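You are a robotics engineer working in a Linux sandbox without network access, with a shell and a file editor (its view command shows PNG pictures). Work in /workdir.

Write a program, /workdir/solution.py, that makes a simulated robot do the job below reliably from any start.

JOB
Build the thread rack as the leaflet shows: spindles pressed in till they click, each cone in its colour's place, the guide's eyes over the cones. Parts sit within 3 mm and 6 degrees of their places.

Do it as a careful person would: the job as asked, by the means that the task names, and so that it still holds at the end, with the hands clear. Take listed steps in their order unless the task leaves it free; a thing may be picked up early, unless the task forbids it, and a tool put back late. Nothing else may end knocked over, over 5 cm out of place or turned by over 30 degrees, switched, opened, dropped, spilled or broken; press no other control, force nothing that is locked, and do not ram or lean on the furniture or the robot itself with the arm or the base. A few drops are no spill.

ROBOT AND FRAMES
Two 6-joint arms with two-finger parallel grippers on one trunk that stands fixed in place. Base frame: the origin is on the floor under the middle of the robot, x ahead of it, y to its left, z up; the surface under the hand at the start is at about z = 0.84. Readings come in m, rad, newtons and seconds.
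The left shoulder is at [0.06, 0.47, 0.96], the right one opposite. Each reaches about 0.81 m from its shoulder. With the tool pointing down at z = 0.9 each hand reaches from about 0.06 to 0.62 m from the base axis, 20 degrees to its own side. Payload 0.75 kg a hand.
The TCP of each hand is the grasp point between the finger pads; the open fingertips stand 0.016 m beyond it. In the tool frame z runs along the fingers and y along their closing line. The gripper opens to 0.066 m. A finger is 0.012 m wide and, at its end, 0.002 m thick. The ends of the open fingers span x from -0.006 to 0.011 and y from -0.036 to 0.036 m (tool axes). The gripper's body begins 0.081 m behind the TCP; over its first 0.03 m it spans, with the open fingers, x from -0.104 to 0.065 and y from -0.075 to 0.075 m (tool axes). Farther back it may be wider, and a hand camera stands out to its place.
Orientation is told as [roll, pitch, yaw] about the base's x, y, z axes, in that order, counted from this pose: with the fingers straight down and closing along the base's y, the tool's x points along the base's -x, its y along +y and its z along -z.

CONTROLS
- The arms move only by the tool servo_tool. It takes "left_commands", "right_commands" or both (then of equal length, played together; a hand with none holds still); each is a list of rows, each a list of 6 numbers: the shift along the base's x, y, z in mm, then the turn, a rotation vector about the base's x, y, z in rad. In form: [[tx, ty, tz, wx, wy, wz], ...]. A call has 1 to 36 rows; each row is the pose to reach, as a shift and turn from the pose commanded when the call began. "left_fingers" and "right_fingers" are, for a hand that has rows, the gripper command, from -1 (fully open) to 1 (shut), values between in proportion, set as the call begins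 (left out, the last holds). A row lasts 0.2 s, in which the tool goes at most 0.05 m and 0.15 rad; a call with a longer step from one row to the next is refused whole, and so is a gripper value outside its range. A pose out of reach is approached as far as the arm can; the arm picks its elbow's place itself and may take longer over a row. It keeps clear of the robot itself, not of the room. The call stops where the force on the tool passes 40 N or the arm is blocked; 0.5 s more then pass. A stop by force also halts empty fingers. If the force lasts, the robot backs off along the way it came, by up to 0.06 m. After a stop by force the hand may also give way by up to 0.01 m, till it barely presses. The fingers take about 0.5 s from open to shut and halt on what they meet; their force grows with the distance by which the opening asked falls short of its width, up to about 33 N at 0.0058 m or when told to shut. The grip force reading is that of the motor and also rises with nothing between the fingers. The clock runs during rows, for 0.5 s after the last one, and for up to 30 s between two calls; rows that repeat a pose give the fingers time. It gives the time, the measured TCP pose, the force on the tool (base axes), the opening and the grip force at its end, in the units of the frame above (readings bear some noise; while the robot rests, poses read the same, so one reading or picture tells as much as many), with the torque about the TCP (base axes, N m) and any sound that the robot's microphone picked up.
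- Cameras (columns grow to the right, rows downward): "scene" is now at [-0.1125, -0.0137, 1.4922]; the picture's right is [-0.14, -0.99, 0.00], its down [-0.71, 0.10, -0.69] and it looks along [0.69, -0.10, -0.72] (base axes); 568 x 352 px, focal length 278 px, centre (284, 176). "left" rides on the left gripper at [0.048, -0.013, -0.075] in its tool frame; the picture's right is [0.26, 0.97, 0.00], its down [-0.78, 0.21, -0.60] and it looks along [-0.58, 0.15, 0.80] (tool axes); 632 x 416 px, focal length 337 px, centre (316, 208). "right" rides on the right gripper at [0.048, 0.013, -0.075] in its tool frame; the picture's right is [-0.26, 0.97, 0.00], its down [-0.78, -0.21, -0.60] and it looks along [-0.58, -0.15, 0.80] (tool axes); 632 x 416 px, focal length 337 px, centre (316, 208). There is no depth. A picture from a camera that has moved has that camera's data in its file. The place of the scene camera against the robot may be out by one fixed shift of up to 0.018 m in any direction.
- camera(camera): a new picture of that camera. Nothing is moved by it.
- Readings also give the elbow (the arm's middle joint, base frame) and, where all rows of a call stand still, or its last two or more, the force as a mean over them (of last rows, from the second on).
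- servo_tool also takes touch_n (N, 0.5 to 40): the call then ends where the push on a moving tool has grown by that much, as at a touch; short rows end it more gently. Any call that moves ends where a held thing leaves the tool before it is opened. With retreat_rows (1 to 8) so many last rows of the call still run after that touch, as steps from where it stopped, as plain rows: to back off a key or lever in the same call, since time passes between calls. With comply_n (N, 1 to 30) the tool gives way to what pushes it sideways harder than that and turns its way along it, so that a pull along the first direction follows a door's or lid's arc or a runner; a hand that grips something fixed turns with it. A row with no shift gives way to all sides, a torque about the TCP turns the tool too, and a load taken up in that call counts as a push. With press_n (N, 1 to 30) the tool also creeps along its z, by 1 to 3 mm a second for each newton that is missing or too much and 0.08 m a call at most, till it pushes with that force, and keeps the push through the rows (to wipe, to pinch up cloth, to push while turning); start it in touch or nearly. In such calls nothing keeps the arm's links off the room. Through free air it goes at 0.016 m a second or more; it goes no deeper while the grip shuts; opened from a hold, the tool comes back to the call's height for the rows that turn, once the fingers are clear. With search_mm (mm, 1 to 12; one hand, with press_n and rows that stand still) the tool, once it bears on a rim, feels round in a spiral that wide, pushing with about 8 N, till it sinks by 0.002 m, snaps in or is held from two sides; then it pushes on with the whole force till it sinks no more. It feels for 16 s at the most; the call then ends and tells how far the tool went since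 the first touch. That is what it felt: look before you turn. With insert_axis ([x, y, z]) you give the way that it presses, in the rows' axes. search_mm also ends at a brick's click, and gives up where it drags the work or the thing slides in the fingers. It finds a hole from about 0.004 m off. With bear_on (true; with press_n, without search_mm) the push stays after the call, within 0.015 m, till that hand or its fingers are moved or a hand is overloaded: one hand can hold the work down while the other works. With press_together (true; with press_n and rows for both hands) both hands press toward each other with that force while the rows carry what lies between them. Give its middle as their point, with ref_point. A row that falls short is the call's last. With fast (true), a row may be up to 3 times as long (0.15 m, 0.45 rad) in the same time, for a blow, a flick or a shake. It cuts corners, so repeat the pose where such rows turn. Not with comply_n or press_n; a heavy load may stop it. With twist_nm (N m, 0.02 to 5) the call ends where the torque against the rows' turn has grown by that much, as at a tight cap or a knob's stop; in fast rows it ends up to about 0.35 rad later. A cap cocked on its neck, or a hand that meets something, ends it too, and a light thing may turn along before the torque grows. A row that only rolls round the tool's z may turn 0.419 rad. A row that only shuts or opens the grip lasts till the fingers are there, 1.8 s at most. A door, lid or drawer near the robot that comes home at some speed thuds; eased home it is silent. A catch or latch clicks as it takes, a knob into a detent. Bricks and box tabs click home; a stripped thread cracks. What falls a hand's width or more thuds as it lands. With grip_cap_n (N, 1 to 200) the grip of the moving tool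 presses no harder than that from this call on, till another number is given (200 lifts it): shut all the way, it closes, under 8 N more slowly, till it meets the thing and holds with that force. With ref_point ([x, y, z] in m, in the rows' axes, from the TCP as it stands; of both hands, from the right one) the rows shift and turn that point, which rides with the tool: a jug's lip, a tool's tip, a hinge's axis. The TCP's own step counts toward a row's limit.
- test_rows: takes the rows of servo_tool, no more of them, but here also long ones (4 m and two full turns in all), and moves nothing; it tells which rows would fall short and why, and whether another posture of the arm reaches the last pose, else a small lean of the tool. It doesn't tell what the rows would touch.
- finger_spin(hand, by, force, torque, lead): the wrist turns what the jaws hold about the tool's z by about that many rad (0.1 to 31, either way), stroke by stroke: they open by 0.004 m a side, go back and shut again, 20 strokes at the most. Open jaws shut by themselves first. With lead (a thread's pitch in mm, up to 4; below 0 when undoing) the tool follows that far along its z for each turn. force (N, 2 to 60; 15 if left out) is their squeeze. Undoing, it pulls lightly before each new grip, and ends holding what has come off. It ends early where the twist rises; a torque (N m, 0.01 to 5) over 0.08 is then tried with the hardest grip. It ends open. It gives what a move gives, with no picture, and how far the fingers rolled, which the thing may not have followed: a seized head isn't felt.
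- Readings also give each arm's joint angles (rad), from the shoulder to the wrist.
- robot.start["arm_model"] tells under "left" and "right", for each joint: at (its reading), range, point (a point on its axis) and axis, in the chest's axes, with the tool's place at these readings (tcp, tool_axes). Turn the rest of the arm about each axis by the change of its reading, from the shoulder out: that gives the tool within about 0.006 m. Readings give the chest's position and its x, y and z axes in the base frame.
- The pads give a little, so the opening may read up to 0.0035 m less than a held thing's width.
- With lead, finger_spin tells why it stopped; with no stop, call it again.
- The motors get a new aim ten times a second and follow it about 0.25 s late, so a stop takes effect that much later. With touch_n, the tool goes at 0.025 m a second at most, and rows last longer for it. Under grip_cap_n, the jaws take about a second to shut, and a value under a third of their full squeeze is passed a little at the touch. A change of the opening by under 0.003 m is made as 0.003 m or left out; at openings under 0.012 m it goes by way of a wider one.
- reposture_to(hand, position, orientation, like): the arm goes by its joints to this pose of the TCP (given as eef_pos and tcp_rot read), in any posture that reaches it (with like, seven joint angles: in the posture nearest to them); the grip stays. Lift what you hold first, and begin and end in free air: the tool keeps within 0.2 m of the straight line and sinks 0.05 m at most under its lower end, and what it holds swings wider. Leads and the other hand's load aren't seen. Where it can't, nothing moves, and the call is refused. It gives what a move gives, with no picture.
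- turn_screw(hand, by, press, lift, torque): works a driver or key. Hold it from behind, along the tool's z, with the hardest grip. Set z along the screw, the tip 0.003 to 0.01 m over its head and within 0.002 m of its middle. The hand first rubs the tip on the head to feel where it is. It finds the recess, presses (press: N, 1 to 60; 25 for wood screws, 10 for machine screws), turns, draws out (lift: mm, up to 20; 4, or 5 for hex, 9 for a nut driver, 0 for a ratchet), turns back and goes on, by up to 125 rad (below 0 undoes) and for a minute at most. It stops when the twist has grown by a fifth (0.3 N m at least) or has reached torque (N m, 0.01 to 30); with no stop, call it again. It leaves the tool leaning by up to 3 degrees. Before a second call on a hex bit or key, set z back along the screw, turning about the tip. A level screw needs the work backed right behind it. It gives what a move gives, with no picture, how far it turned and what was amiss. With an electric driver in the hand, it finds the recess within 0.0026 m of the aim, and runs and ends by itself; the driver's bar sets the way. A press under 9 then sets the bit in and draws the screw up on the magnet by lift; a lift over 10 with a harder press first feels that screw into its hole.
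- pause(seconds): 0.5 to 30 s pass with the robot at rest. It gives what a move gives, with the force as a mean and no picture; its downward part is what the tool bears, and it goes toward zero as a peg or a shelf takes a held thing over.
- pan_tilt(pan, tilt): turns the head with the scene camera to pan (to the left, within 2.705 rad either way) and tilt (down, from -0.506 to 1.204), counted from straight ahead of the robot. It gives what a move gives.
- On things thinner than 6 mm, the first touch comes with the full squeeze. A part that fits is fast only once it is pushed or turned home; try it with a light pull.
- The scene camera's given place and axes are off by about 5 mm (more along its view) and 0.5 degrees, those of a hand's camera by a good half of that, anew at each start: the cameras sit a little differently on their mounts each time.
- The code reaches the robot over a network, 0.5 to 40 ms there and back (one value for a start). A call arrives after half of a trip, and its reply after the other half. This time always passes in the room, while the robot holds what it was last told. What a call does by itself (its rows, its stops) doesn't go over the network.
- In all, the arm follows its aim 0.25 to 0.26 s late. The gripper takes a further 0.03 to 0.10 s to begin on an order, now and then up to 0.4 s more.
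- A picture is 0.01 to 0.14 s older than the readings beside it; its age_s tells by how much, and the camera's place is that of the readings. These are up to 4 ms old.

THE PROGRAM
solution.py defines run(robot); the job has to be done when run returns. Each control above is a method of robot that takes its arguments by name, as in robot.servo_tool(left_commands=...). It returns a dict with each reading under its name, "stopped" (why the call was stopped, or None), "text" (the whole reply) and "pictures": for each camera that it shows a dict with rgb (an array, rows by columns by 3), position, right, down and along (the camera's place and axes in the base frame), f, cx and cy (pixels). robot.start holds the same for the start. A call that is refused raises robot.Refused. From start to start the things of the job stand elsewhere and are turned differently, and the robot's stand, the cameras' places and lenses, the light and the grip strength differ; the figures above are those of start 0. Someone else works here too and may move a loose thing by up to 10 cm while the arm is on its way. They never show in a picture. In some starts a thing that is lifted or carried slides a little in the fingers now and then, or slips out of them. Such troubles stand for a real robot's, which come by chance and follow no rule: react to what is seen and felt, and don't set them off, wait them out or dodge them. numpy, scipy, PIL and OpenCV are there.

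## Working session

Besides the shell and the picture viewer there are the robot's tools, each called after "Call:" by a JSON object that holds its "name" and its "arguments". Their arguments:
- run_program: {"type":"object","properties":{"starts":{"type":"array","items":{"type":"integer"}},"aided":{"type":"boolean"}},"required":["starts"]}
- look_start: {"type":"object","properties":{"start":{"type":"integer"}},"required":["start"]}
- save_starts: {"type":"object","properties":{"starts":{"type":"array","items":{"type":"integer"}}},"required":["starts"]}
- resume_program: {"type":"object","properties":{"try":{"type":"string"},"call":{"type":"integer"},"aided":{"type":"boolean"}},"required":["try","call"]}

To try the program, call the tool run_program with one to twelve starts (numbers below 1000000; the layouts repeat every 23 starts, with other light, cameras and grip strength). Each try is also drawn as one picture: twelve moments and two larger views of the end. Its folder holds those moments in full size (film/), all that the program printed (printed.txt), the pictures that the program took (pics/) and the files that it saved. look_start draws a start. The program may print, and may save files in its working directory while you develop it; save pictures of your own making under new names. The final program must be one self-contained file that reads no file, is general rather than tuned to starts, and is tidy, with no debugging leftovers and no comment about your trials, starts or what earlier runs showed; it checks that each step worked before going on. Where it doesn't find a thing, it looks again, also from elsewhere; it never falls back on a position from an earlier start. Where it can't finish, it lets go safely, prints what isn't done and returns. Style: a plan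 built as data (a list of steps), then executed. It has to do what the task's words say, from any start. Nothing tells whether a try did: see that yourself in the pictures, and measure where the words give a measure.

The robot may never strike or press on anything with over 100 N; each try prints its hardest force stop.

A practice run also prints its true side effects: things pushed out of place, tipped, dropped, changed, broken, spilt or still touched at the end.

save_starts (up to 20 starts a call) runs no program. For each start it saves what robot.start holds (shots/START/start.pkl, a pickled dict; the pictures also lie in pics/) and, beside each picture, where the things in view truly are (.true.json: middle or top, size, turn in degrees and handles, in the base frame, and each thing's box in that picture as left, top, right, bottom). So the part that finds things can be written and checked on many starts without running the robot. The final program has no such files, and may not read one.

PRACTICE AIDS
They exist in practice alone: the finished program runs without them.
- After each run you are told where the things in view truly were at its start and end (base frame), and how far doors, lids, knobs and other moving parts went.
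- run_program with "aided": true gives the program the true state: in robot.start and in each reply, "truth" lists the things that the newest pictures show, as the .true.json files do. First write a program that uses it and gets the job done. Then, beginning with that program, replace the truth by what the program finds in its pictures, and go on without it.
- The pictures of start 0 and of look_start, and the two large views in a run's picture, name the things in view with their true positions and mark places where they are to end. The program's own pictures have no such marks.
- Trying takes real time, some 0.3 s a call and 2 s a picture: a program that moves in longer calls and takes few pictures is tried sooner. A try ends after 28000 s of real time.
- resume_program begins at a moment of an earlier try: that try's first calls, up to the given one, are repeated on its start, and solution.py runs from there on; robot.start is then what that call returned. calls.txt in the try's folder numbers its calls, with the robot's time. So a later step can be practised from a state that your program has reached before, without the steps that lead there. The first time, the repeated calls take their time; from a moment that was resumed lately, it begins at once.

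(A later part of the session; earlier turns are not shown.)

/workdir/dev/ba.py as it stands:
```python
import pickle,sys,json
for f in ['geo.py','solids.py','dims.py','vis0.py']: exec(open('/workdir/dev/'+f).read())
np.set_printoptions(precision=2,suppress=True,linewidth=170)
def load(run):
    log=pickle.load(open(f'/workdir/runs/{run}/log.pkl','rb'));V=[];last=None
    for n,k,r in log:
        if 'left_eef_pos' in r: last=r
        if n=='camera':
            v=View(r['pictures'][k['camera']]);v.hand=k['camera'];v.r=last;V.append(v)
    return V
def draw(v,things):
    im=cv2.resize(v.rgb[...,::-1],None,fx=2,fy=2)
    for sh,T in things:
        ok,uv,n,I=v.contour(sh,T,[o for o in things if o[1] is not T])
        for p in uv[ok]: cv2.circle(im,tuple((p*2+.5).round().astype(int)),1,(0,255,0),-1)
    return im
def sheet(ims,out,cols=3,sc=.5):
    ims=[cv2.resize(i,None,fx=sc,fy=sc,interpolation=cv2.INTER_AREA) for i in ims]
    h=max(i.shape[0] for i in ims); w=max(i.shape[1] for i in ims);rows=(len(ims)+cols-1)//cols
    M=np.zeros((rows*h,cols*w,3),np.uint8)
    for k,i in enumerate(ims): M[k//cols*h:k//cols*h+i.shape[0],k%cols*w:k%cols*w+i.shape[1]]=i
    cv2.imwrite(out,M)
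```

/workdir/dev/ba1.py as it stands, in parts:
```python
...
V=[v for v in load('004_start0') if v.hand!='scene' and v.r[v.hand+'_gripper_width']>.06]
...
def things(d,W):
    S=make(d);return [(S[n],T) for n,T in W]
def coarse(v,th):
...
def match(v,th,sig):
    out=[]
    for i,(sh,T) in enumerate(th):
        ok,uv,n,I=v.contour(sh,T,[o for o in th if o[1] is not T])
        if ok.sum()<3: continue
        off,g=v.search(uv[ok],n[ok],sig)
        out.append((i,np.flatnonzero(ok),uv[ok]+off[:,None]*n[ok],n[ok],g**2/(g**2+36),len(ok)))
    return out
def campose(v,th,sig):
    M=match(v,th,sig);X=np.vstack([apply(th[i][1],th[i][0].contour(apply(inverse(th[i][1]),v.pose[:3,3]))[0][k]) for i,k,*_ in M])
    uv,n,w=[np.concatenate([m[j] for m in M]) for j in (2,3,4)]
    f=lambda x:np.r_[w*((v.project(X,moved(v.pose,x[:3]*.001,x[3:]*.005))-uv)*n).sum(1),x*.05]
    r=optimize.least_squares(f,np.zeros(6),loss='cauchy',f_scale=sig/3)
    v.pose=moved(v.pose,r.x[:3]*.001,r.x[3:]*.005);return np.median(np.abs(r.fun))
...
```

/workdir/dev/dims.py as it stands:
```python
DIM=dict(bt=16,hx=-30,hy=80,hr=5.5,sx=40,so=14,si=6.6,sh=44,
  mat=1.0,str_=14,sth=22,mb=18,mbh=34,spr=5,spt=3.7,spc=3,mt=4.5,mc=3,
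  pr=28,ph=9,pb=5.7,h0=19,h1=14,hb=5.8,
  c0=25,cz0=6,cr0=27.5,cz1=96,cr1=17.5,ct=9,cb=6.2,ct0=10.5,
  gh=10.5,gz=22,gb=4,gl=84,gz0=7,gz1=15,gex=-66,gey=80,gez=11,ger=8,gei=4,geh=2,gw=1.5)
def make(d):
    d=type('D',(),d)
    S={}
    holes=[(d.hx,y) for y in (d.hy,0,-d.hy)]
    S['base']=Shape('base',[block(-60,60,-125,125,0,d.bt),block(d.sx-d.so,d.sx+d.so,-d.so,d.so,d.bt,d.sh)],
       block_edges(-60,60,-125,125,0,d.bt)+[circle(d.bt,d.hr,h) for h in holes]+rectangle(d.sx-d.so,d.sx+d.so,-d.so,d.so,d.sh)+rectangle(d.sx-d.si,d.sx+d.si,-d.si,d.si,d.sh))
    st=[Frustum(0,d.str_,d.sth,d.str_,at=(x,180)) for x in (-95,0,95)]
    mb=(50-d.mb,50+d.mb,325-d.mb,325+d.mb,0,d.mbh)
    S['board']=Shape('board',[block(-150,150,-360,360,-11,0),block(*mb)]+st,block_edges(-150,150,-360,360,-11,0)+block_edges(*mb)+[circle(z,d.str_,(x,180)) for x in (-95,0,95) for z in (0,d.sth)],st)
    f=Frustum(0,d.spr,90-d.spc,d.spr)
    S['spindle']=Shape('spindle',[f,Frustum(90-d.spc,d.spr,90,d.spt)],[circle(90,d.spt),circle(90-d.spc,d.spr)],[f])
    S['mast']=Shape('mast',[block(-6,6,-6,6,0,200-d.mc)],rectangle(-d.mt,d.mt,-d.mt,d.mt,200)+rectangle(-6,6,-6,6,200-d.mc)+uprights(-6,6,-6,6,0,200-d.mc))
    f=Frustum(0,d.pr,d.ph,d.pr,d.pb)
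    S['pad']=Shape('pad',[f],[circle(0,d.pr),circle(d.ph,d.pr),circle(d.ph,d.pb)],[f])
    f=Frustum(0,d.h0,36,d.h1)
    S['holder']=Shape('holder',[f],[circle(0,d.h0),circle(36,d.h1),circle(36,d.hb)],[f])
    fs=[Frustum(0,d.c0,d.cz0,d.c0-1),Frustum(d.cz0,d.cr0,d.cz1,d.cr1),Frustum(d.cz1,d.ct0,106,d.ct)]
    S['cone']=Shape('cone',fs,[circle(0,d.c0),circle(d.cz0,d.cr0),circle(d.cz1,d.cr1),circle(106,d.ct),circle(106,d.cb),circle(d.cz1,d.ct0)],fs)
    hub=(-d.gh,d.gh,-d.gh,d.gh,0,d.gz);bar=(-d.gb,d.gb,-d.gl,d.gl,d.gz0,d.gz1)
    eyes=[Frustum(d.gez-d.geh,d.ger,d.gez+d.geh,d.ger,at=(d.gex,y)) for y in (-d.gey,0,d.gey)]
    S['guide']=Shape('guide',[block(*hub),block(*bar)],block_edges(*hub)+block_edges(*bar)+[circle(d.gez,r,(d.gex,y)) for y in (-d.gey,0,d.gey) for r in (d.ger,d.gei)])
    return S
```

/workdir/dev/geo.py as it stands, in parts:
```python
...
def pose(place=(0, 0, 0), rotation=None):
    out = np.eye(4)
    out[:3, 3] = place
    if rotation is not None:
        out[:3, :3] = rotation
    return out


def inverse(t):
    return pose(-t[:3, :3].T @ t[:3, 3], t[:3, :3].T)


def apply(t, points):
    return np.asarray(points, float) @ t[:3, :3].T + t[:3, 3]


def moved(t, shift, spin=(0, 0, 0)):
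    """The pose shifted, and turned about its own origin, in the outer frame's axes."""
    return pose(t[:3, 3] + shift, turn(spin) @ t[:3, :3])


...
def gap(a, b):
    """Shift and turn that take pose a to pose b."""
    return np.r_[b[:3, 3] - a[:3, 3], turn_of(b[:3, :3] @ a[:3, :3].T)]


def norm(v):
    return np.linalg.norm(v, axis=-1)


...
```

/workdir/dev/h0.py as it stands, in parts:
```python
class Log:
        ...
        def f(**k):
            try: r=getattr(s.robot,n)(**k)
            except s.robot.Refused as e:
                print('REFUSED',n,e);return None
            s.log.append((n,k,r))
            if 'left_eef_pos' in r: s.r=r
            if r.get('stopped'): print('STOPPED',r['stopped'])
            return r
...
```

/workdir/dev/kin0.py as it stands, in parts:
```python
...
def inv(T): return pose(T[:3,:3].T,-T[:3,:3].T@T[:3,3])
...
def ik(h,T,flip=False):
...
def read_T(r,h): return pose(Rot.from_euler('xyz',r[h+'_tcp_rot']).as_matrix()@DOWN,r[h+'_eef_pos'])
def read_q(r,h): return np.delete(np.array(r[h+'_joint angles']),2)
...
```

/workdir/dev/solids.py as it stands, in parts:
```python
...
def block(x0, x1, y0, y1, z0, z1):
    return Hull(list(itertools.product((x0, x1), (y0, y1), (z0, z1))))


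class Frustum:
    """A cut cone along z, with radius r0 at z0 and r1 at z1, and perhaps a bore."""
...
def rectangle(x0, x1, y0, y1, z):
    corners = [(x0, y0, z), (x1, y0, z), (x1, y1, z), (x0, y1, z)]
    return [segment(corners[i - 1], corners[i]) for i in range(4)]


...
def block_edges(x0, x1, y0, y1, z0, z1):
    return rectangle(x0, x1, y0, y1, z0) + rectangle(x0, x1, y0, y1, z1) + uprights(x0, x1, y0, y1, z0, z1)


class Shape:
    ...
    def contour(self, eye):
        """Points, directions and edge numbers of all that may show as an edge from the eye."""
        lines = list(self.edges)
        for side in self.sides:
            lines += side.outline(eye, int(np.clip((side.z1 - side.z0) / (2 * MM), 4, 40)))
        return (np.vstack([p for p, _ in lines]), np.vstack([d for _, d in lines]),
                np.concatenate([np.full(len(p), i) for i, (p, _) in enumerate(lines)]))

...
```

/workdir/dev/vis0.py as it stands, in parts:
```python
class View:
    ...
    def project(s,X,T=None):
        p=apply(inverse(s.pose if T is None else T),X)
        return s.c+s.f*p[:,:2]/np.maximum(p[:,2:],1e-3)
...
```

View /workdir/v/a.png

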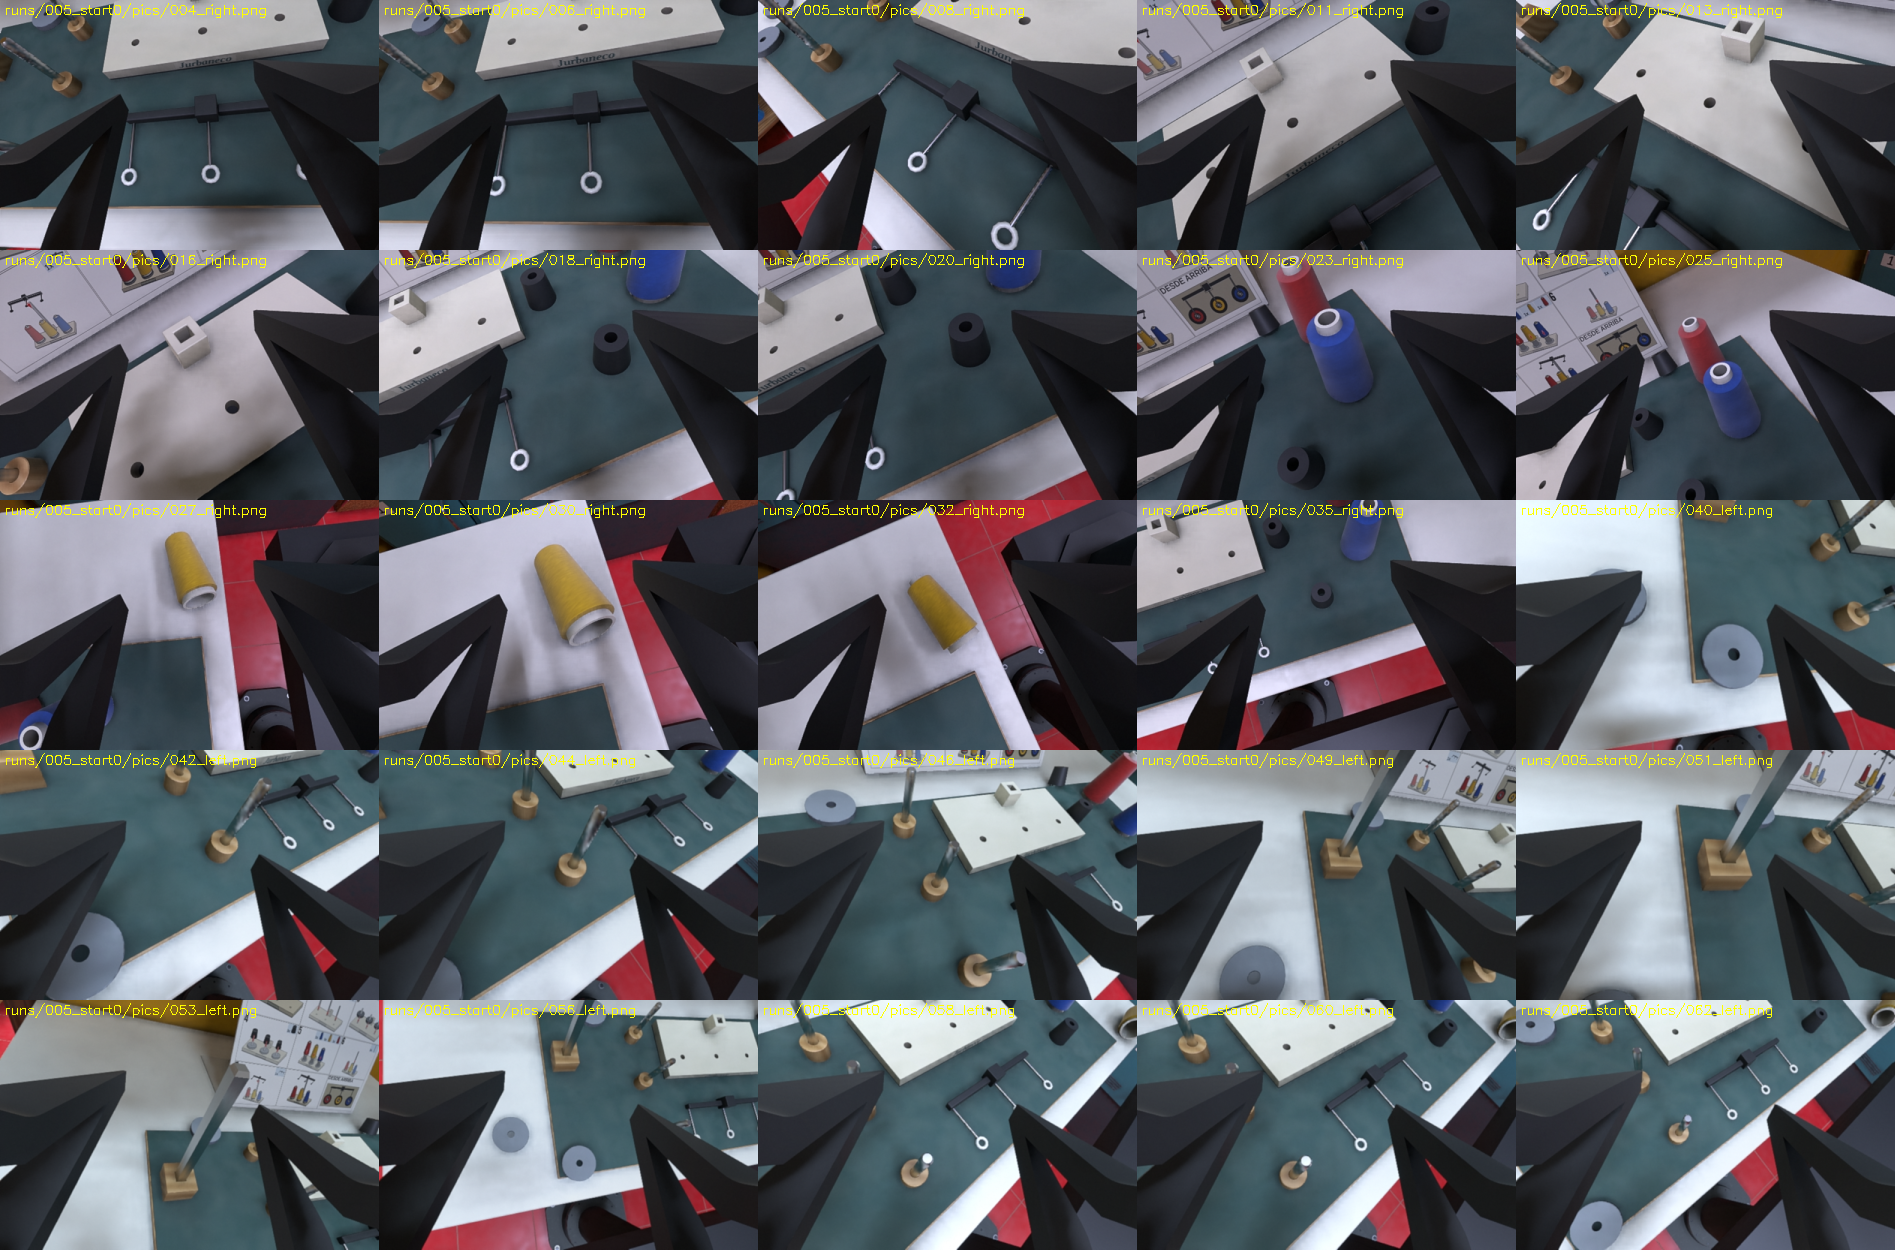

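View /workdir/v/b.png

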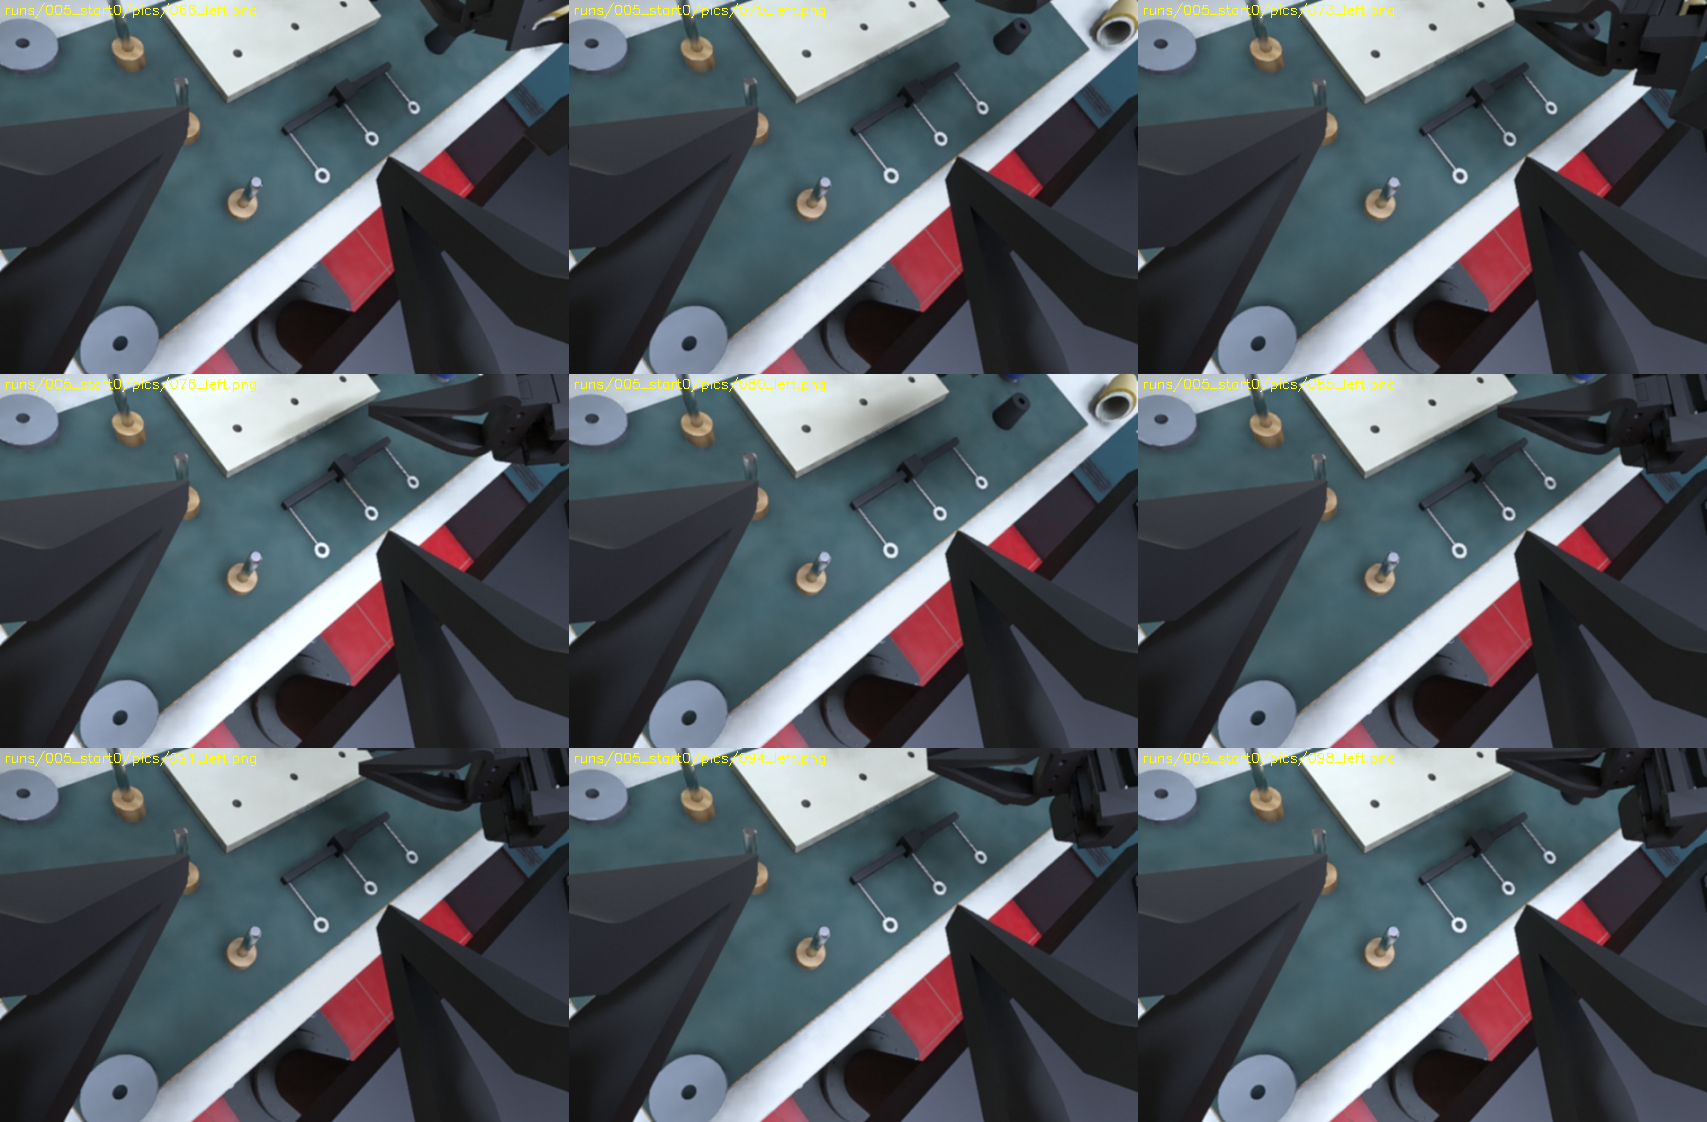

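```bash
cd /workdir/dev; cat > ba2.py <<'E'
exec(open('/workdir/dev/ba1.py').read().split("if __name__")[0])
import scipy.sparse as sp
V2=[v for v in load('005_start0') if v.hand!='scene'][:25]
for v in V2: v.mask=[u for u in V if u.hand==v.hand][0].mask
for v,p in zip(V,pickle.load(open('poses.pkl','rb'))): v.pose=p
DIM.update(hx=-25,gex=-64,gl=85,gey=80)
th=things(DIM,W)
for v in V2:
    coarse(v,th)
    for sig in (10,8,6,4,3,2,2): e=campose(v,th,sig)
V+=V2
_seg,_circ=segment,circle
def segment(a,b,count=None): return _seg(a,b,count or (50 if norm(np.array(a)-b)>110 else 14))
def circle(z,r,at=(0,0),count=None): return _circ(z,r,at,count or 36)
Frustum_outline=Frustum.outline
Frustum.outline=lambda s,eye,count: Frustum_outline(s,eye,20) or [(np.zeros((20,3))+s.at+[0,0,(s.z0+s.z1)/2],np.tile([0,0,1.],(20,1)))]*2
keys=[k for k in DIM if k not in('mat','geh','gw','sh')]
for it,sig in enumerate((5,4,3,3,2,2,2,1.5,1.5,1.5,1.2,1.2)):
    th=things(DIM,W);M=[match(v,th,sig) for v in V]
    pert=[things({**DIM,k:DIM[k]+.01},W) for k in keys]
    nk=len(keys);N=nk+2*len(W)+6*len(V);H=np.zeros((N,N));b=np.zeros(N);allr=[]
    for vi,(v,Mv) in enumerate(zip(V,M)):
        for i,k,uv,n,w,cnt in Mv:
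            sh,T=th[i];e=apply(inverse(T),v.pose[:3,3])
            P,_,I=sh.contour(e);X=apply(T,P[k]);res=lambda X,C=None:((v.project(X,C)-uv)*n).sum(1)
            r=res(X);J=np.zeros((len(r),N))
            p0=v.project(X);amb=np.zeros(len(r),bool)
            D=norm(p0[:,None]-p0[None]);Dn=np.abs(((p0[:,None]-p0[None])*n[:,None]).sum(2))
            amb=((D<12)&(Dn<2.5)&(I[k][:,None]!=I[k][None])&(np.abs(n@n.T)>.9)).any(1)
            for j,pt in enumerate(pert):
                P2=pt[i][0].contour(e)[0]
                if P2.shape==P.shape and not np.array_equal(P,P2): J[:,j]=(res(apply(T,P2[k]))-r)/.01
            if W[i][0] in('pad','holder','guide'):
                for a in range(2): J[:,nk+2*i+a]=(res(X+np.eye(3)[a]*1e-5)-r)/.01
            for a in range(6):
                d=np.eye(6)[a]*1e-5;J[:,nk+2*len(W)+6*vi+a]=(res(X,moved(v.pose,d[:3],d[3:]))-r)/.01
            ww=w/(1+(r/(sig/3))**2)*np.where(amb,.05,1);H+=J.T@(J*ww[:,None]);b-=J.T@(r*ww);allr.append(r[w>.5])
    x=np.linalg.solve(H+np.eye(N)*.02,b)
    for j,k in enumerate(keys): DIM[k]+=float(np.clip(x[j],-2,2))
    W=[(n,moved(T,np.r_[x[nk+2*i:nk+2*i+2],0]*.001)) for i,(n,T) in enumerate(W)]
    for vi,v in enumerate(V):
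        d=x[nk+2*len(W)+6*vi:][:6]*.001;v.pose=moved(v.pose,d[:3],d[3:])
    print(it,np.median(np.abs(np.concatenate(allr))),flush=True)
sd=np.sqrt(np.diag(np.linalg.inv(H+np.eye(N)*.02)))
print(', '.join('%s=%.2f(%.2f)'%(k,DIM[k],s*.5) for k,s in zip(keys,sd)))
for n,T in W: print(n,T[:3,3]*1000,end='; ')
pickle.dump((DIM,W,[(v.hand,v.pose,v.read,{k:x for k,x in v.r.items() if k not in('pictures','truth')}) for v in V]),open('ba2.pkl','wb'))
th=things(DIM,W)
sheet([draw(V[i],th) for i in (2,10,28,34,40,45)],'../v/a.png',2,.7)
E
time python3 ba2.py
```

```text
0 0.7313832491636143
1 0.5293880589306368
2 0.44868729449808586
3 0.3982240557670603
4 0.36677332967520243
5 0.34987601637841403
6 0.3402031287550772
7 0.3301716223358988
8 0.32020178437229935
9 0.3122570961713697
10 0.3066414743661867
11 0.30272606015205417
bt=17.60(0.02), hx=-22.02(0.02), hy=84.95(0.02), hr=5.12(0.01), sx=41.57(0.02), so=13.81(0.02), si=6.44(0.01), str_=13.97(0.01), sth=19.05(0.02), mb=20.03(0.02), mbh=29.27(0.05), spr=4.88(0.01), spt=3.44(0.02), spc=4.54(0.06), mt=4.42(0.03), mc=3.82(0.07), pr=27.93(0.02), ph=8.35(0.05), pb=5.38(0.01), h0=18.69(0.02), h1=14.47(0.02), hb=5.30(0.01), c0=23.48(0.07), cz0=9.29(0.07), cr0=27.78(0.03), cz1=97.01(0.04), cr1=19.12(0.02), ct=9.62(0.02), cb=6.73(0.02), ct0=9.58(0.04), gh=10.62(0.01), gz=21.24(0.03), gb=4.33(0.02), gl=91.41(0.04), gz0=10.82(0.19), gz1=11.27(0.05), gex=-64.63(0.03), gey=82.73(0.04), gez=6.32(0.06), ger=7.28(0.02), gei=4.78(0.02)
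board [460. -90. 851.]; base [525. -90. 851.]; mast [510. 235. 851.]; guide [405.03 -89.97 851.  ]; spindle [365.  90. 851.]; spindle [460.  90. 851.]; spindle [555.  90. 851.]; pad [329.87 235.29 851.  ]; pad [389.77 335.21 840.  ]; pad [606.24 164.87 851.  ]; holder [ 514.92 -250.93  851.  ]; holder [ 396.73 -289.97  851.  ]; cone [ 555. -370.  851.]; cone [ 460. -370.  851.]; 
real	1m10.676s
user	1m41.338s
sys	0m0.882s
```

View /workdir/v/a.png

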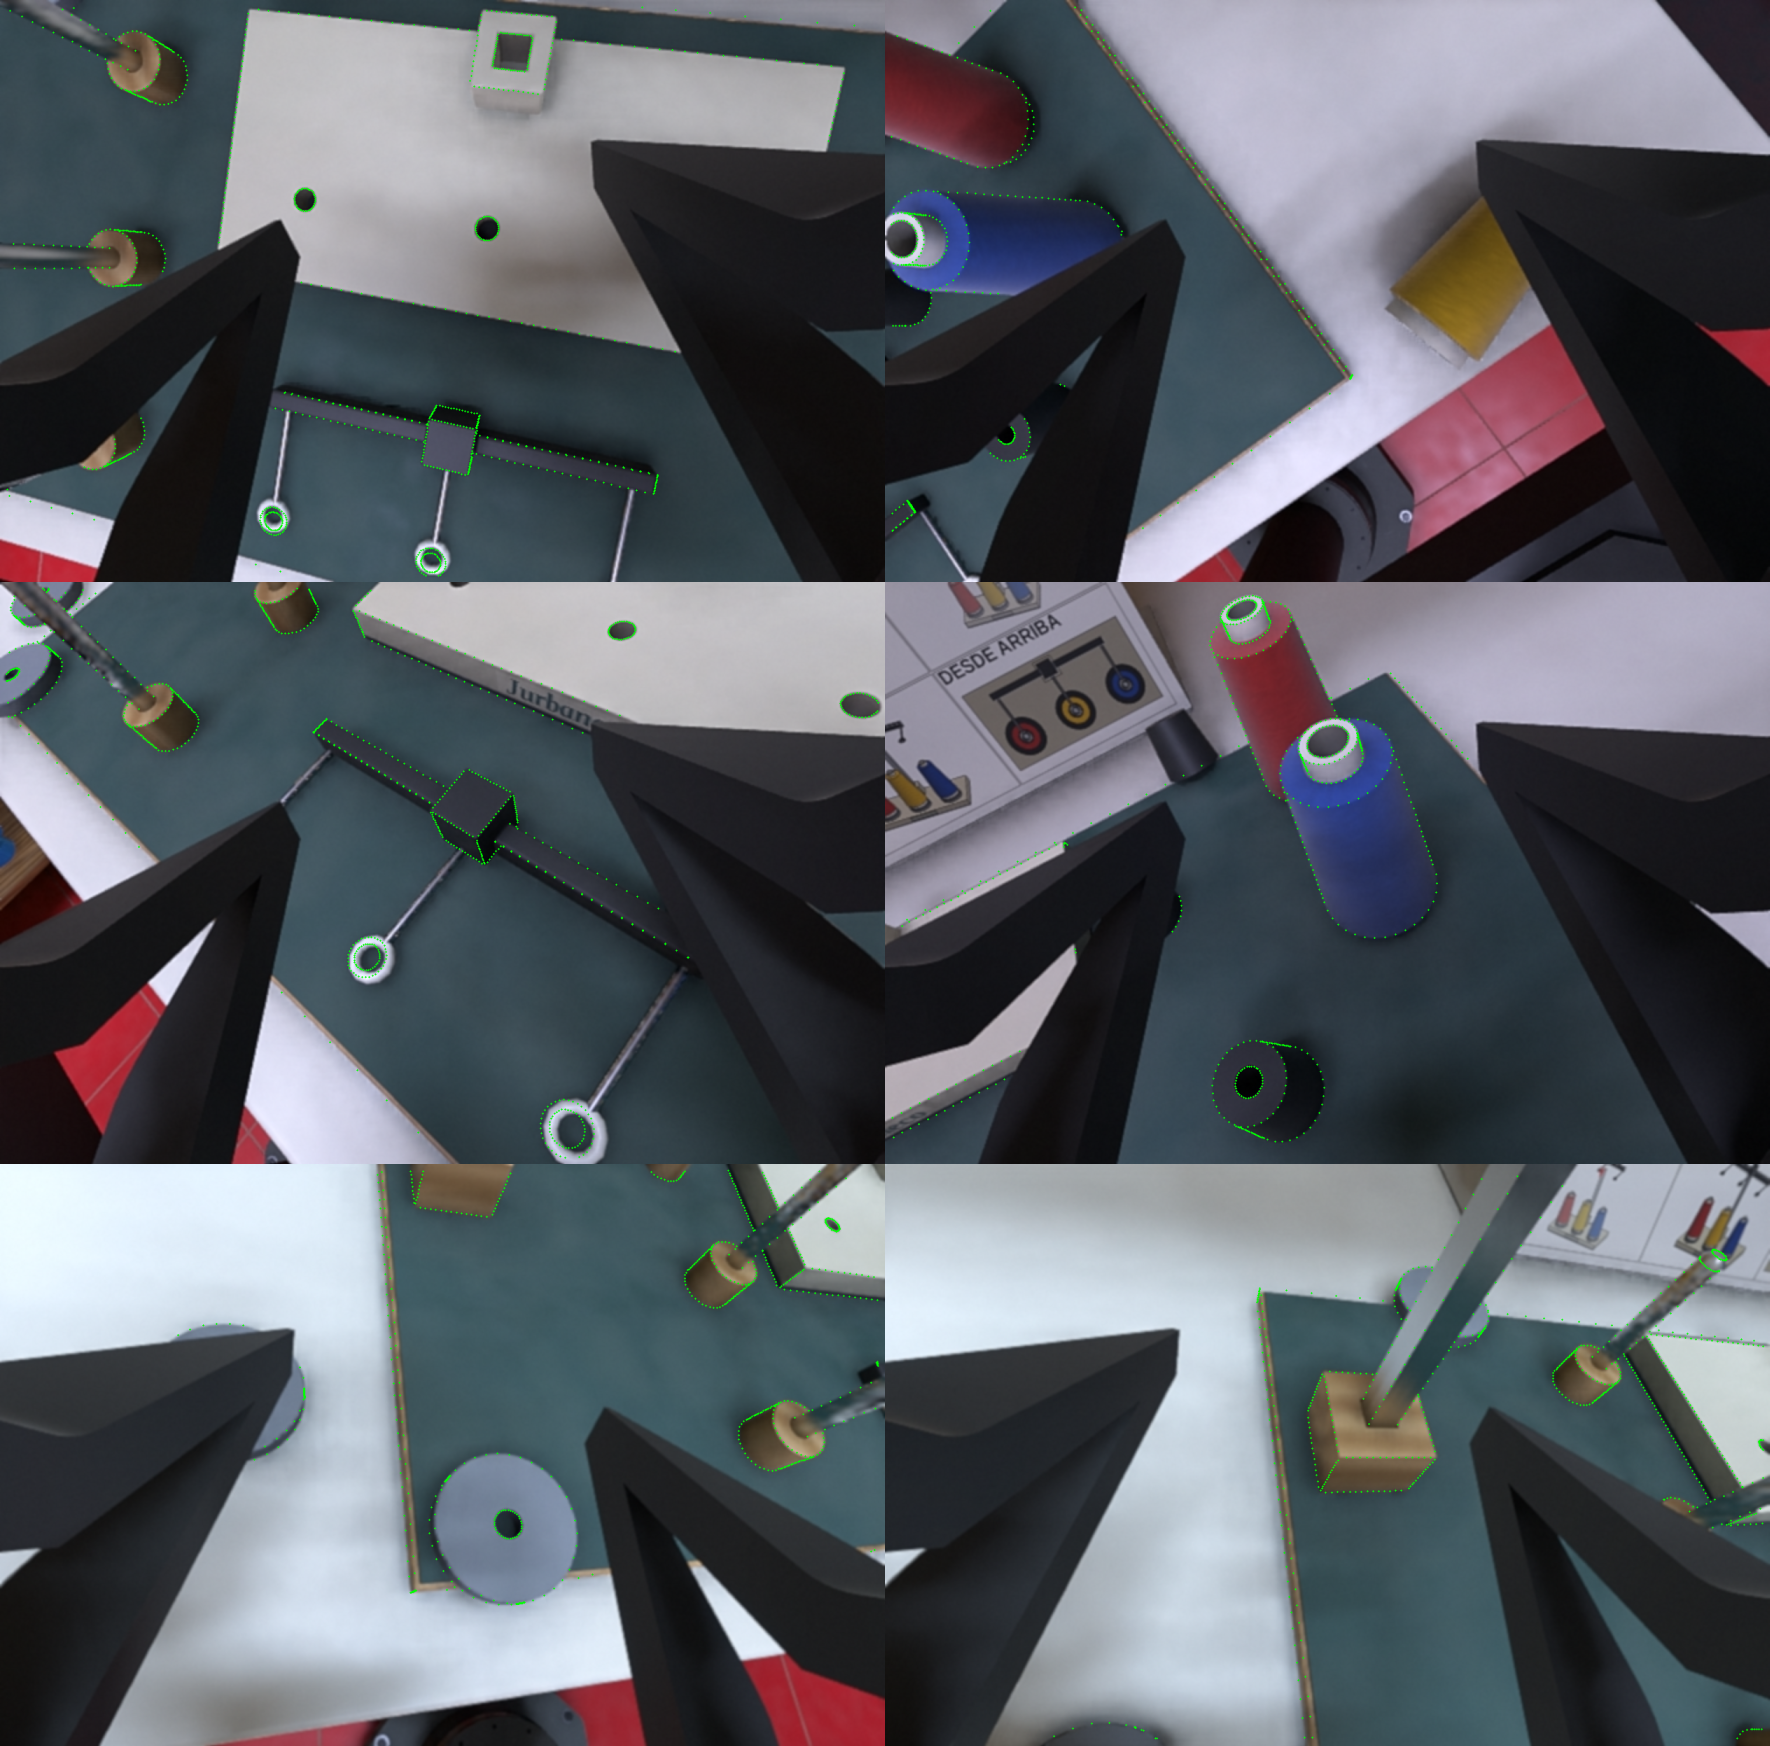

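```bash
cd /workdir/dev; python3 - <<'E'
s=open('dims.py').read()
s=s.replace("block(-150,150,-360,360,-11,0),block(*mb)]+st,block_edges(-150,150,-360,360,-11,0)+","block(-150,150,-360,360,-11,-1),block(-150+d.mat,150-d.mat,-360+d.mat,360-d.mat,-1,0),block(*mb)]+st,block_edges(-150,150,-360,360,-11,-1)+rectangle(-150+d.mat,150-d.mat,-360+d.mat,360-d.mat,0)+")
s+='''
DIM.update(bt=18,hx=-22,hy=85,hr=5.2,sx=42,so=14,si=6.5,sth=19,mb=20,mbh=29,spt=3.5,spc=4.5,mt=4.4,mc=4,ph=9,pb=5.4,h1=14.5,hb=5.4,c0=23.5,cz0=9,cz1=97,cr1=19,ct=9.6,cb=6.7,ct0=10,gh=10.6,gz=22,gb=4.5,gl=91,gz0=2,gz1=11,gex=-64,gey=85,gez=6,ger=9,gei=4.5,mat=1.5)
'''
open('dims.py','w').write(s)
s=open('ba2.py').read()
s=s.replace("DIM.update(hx=-25,gex=-64,gl=85,gey=80)\n","").replace("'mat',","")
a=s.index("th=things(DIM,W)\nfor v in V2");b=s.index("V+=V2")
s=s[:a]+s[b:].replace("V+=V2","V+=V2\nfor v,p in zip(V,pickle.load(open('ba2.pkl','rb'))[2]): v.pose=p[1]\nGAM=float(sys.argv[1])\nfor v in V:\n    im=(v.rgb/np.float32(255))**GAM;im=(im*255/GAM*2**(GAM-1)).astype(np.float32);y=im.mean(2,keepdims=True);v.im=cv2.GaussianBlur(y+1.5*(im-y),(0,0),.6)\n")
s=s.replace("(5,4,3,3,2,2,2,1.5,1.5,1.5,1.2,1.2)","(3,2,2,2,1.5,1.5,1.5,1.2,1.2,1,1,1,1,1)").replace("open('ba2.pkl','wb')","open('ba3_%s.pkl'%GAM,'wb')").replace("    print(it,","    if it==13: print(it,").replace("'%s=%.2f(%.2f)'%(k,DIM[k],s*.5)","'%s=%.2f'%(k,DIM[k])")
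open('ba3.py','w').write(s)
E
export OMP_NUM_THREADS=1 OPENBLAS_NUM_THREADS=1; python3 ba3.py 1 > o1.txt & python3 ba3.py 2.2 > o2.txt; wait; cat o1.txt; echo; cat o2.txt
```

```text
13 0.26005344092843585
bt=17.60, hx=-21.99, hy=84.95, hr=5.12, sx=41.59, so=13.82, si=6.44, mat=1.77, str_=13.96, sth=19.06, mb=20.02, mbh=29.29, spr=4.88, spt=3.42, spc=5.44, mt=4.41, mc=3.81, pr=27.92, ph=8.33, pb=5.37, h0=18.70, h1=14.46, hb=5.31, c0=23.48, cz0=9.36, cr0=27.77, cz1=96.97, cr1=19.10, ct=9.61, cb=6.73, ct0=9.59, gh=10.64, gz=21.13, gb=4.60, gl=91.31, gz0=0.74, gz1=11.27, gex=-64.25, gey=85.00, gez=2.76, ger=8.71, gei=4.78
board [460. -90. 851.]; base [525. -90. 851.]; mast [510. 235. 851.]; guide [404.98 -90.04 851.  ]; spindle [365.  90. 851.]; spindle [460.  90. 851.]; spindle [555.  90. 851.]; pad [329.92 235.15 851.  ]; pad [389.85 335.08 840.  ]; pad [606.21 164.9  851.  ]; holder [ 514.94 -250.95  851.  ]; holder [ 396.88 -290.02  851.  ]; cone [ 555. -370.  851.]; cone [ 460. -370.  851.]; 
13 0.18400451540947427
bt=17.78, hx=-22.03, hy=85.01, hr=5.35, sx=41.70, so=13.73, si=6.63, mat=1.67, str_=13.88, sth=19.30, mb=19.87, mbh=29.39, spr=4.95, spt=3.41, spc=6.27, mt=4.47, mc=3.84, pr=27.87, ph=8.71, pb=5.56, h0=18.90, h1=14.45, hb=5.54, c0=23.46, cz0=9.56, cr0=27.73, cz1=96.97, cr1=19.03, ct=9.52, cb=6.86, ct0=9.52, gh=10.72, gz=21.52, gb=4.54, gl=91.33, gz0=0.43, gz1=11.47, gex=-64.29, gey=85.00, gez=3.02, ger=8.42, gei=5.11
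board [460. -90. 851.]; base [525. -90. 851.]; mast [510. 235. 851.]; guide [404.97 -89.99 851.  ]; spindle [365.  90. 851.]; spindle [460.  90. 851.]; spindle [555.  90. 851.]; pad [329.84 235.15 851.  ]; pad [389.8  335.03 840.  ]; pad [606.13 164.97 851.  ]; holder [ 514.99 -251.02  851.  ]; holder [ 396.92 -290.03  851.  ]; cone [ 555. -370.  851.]; cone [ 460. -370.  851.]; 
```

```bash
cd /workdir/dev; cat > ke.py <<'E'
import kin0,pickle,numpy as np
exec(open('geo.py').read())
np.set_printoptions(precision=1,suppress=True,linewidth=190)
DIM,W,V=pickle.load(open('ba3_2.2.pkl','rb'))
for h in('right','left'):
    D=[(p,rd,kin0.read_q(r,h),kin0.read_T(r,h)) for hh,p,rd,r in V if hh==h]
    M=[inverse(T)@rd for p,rd,q,T in D];print(h,np.mean([m[:3,3] for m in M],0)*1e3,np.std([m[:3,3] for m in M],0)*1e3,(np.mean([m[:3,:3] for m in M],0)*1000).round())
    rows=[]
    for (p,rd,q,T),m in zip(D,M):
        Tt=p@inverse(m);qt=kin0.ik(h,Tt,q[4]<0);qr=kin0.ik(h,T,q[4]<0)
        print(np.degrees(q).round(),'dq',(qt-qr)*1e3,'  tcp',gap(T,Tt)[:3]*1e3)
E
python3 ke.py
```

```text
right [ 48.7  13.7 -73.7] [0.3 0.8 0.4] [[-257. -776. -576.]
 [ 967. -207. -152.]
 [  -1. -596.  803.]]
[  44.   -7.   99.  -17.   59. -148.] dq [  4.2 -18.1  17.6  13.8 -18.4  -7.2]   tcp [-4.6  1.9  1.6]
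[  46.   22.   68.  -16.   60. -151.] dq [  3.4 -21.8  29.8  11.7 -26.2  -4.6]   tcp [-4.9  1.5  2.4]
[  46.   24.   78.  -19.   49. -147.] dq [  3.7 -18.   23.   12.3 -23.3  -5.2]   tcp [-4.6  2.2  2.8]
[  46.   26.   84.  -22.   41. -142.] dq [  4.5 -17.7  25.5   8.8 -26.8  -0.9]   tcp [-4.9  2.2  2.3]
[  47.   37.   65.  -30.   58. -121.] dq [  5.5 -22.2  36.7   7.2 -32.3   4.6]   tcp [-5.5  2.9  0.9]
[  58.   20.   94.  -35.   49. -111.] dq [  1.8 -13.7  14.9  29.8 -25.1 -11.9]   tcp [-5.6  3.2  0.5]
[  58.   21.   97.  -38.   45. -107.] dq [  8.6 -13.7  15.4  12.8 -18.2  -0.8]   tcp [-6.5  3.3  1.3]
[  37.   -5.  127.  -31.   32. -129.] dq [  6.2 -14.9  13.   18.8 -13.3 -11.7]   tcp [-4.7  3.   1.2]
[  37.  -12.  113.  -20.   52. -143.] dq [  4.3 -18.4  17.7  13.4 -17.6  -8. ]   tcp [-4.5  2.1  1. ]
[  21.   -7.  114.  -21.   45. -142.] dq [  3.6 -19.   18.9  11.1 -15.5  -8.8]   tcp [-4.2  2.3  1.2]
[   6.  -30.  133.  -24.   49. -137.] dq [  4.9 -23.   13.6  11.2  -5.7 -12.3]   tcp [-3.7  2.8  1.1]
[   6.  -26.  144.  -32.   35. -126.] dq [-18.7 -12.9  19.8  57.1 -26.9 -49.1]   tcp [-4.3  2.1 -4.4]
[   6.  -32.  124.  -21.   60. -142.] dq [  3.8 -23.3  14.3  10.3  -6.2 -11.7]   tcp [-4.   2.5  0.8]
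[ 58.   9. 103. -80.  48. -81.] dq [  9.2 -11.9  16.    8.9  -9.    2.2]   tcp [-6.1  1.4 -1.9]
[ 58.   9. 102. -80.  48. -81.] dq [  9.9 -11.1  15.4   6.9  -8.6   3.6]   tcp [-6.2  1.9 -1.7]
[ 70.  13. 109. -73.  54. -71.] dq [ 10.5  -9.3   7.4  19.1 -12.5  -4.4]   tcp [-6.7  2.2 -1.4]
[ 71.  18. 113. -85.  55. -57.] dq [ 11.5  -7.6   5.7  20.8 -13.1  -5. ]   tcp [-6.7  2.2 -2.1]
[  49.    6.  133. -175.   22.   -4.] dq [  9.2  -8.8  14.1  26.5  -4.6 -15.8]   tcp [-4.9 -2.1 -2.2]
[ 62.  34.  83. -68.  76. -67.] dq [  8.7 -10.2  15.8  16.2 -15.8   2.8]   tcp [-5.7  2.5 -3. ]
[  41.   15.  117. -174.   15.   -6.] dq [  5.9 -10.7  17.3  25.   -4.5 -20.8]   tcp [-5.3 -2.  -2.1]
[ 58.  49.  57. -67.  78. -80.] dq [  6.5 -15.4  24.7  16.  -17.3   4. ]   tcp [-5.   2.8 -2.2]
[ 66.   4. 130. -76.  67. -53.] dq [ 15.6  -6.8   8.2  22.7 -12.4  -1.2]   tcp [-6.7  2.2 -4.1]
[ 66.   4. 134. -77.  67. -47.] dq [ 17.4  -5.6   5.8  26.3 -11.8  -3.9]   tcp [-6.9  2.4 -4.2]
[ 46.  -8. 140. -91.  57. -52.] dq [ 14.6 -10.4  13.9  20.   -8.7  -2.8]   tcp [-6.1  1.8 -4.3]
[ 48. -12. 140. -95.  63. -50.] dq [ 14.7 -10.3  12.   22.5  -6.3  -6.9]   tcp [-5.3  1.3 -4.4]
[ 32.  -6. 112. -37. 102. -63.] dq [ 10.2 -10.7  12.3  21.5 -13.8  -3.4]   tcp [-3.5  4.2 -3.6]
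[ 28.   4. 122. -42.  93. -47.] dq [-111.8  -45.8   90.6   90.5 -235.3  -84.9]   tcp [ -4.7 -13.2 -39.2]
[  9.  -5. 108. -31. 100. -71.] dq [ 310.1  -22.4  -60.2 -126.1  263.   246.5]   tcp [-20.1  58.8  53. ]
[  55.  -15.  110.  -41.   75. -114.] dq [ 11.3 -17.1  13.6  15.5 -11.4  -2. ]   tcp [-5.7  2.6 -0.9]
left [ 48.7 -12.8 -75.1] [0.2 0.1 0.1] [[ 255. -776. -577.]
 [ 967.  204.  153.]
 [  -1. -597.  802.]]
[  36.  -19.  117.  -20.   53. -143.] dq [-11.9  -5.9   6.6  18.6 -19.6  12.5]   tcp [0.9 0.1 0.3]
[  37.   -9.  134.  -36.   29. -123.] dq [-12.6   1.1  -0.2  24.4 -19.    5.9]   tcp [ 1.7 -0.4 -0.2]
[  49.   -7.  134.  -37.   26. -122.] dq [-13.4   1.9  -5.3  44.2 -15.8 -10.7]   tcp [ 1.5 -1.6  0.3]
[  55.    3.  111.  -24.   25. -148.] dq [ -3.7  -1.7   1.5   6.6 -17.9  29.5]   tcp [ 1.1 -1.6  2.1]
[  55.    6.  114.  -32.   19. -139.] dq [ -2.8  -0.1  -4.5  12.1 -11.6  26.4]   tcp [ 1.1 -2.4  2.7]
[  56.   -0.   93.  -14.   47. -160.] dq [ -6.9  -4.4   4.4  18.8 -20.3  18. ]   tcp [ 0.9 -1.2  2.2]
[  36.    2.   92.  -30.   45. -140.] dq [ -9.9  -6.3   8.1  15.6 -20.   17.9]   tcp [1.  1.3 0.8]
[  36.    3.   97.  -34.   40. -134.] dq [ -9.   -4.6   5.4  13.  -18.   20.9]   tcp [1.2 1.1 1. ]
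[  36.    3.   90.  -30.   47. -140.] dq [ -9.7  -6.1   8.   15.4 -20.   17.9]   tcp [1.1 1.2 0.8]
[  54.   34.   48.  -24.   55. -148.] dq [ -6.5 -12.8  18.7  14.  -22.7  25.1]   tcp [0.7 0.9 2.2]
[  54.   34.   66.  -32.   39. -136.] dq [ -3.5  -5.9   6.5   6.2 -17.7  30.7]   tcp [ 0.7 -0.6  2.6]
[  54.  -15.  153. -107.   34.  -48.] dq [ -7.5  -0.4   0.1   2.8 -10.   34.9]   tcp [ 0.3  1.  -1.3]
[  56.   -4.  145. -144.   28.  -25.] dq [-1.3  1.4 -2.7 12.6  0.5 28.7]   tcp [1.4 0.6 0.1]
[  58.   -1.  142. -150.   34.  -20.] dq [-0.5  0.2 -4.4 18.4 -1.2 23.1]   tcp [1.8 0.6 0.7]
[  49.    4.  126. -140.   23.  -32.] dq [-3.2 -0.8 -2.3 10.8 -1.  27.4]   tcp [1.6 1.3 0.8]
[  34.  -12.  145. -138.   27.  -32.] dq [-7.2 -1.1  1.4  1.6 -0.3 34.1]   tcp [ 0.9  2.9 -0.2]
[  33.    2.  140. -149.   33.  -20.] dq [-6.1  2.3  0.5  7.2  3.7 29.4]   tcp [ 1.4  3.4 -0.8]
[  33.  -10.  135. -141.   27.  -32.] dq [ 14.1   5.6 -14.8 103.5   9.6 -53.2]   tcp [1.9 1.3 0.2]
[  37.  -31.  126.  -21.   39. -151.] dq [-11.   -6.5   4.2  18.6 -17.5  14.1]   tcp [0.6 0.3 1.9]
[  51.    0.  120.  -19.    1. -159.] dq [   -3.9    -0.5    -4.3 -2296.7   -11.9  2334.3]   tcp [ 2.7 -1.2  4.6]
[  51.    0.  120.  -19.    1. -159.] dq [  -3.8   -0.3   -3.  -802.2  -15.8  839.9]   tcp [ 2.5 -1.1  4.3]
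[  51.  -11.  117.   -3.   22. -175.] dq [ -5.2  -1.8  -2.   20.6 -17.   16.3]   tcp [ 1.9 -1.3  4.3]
```

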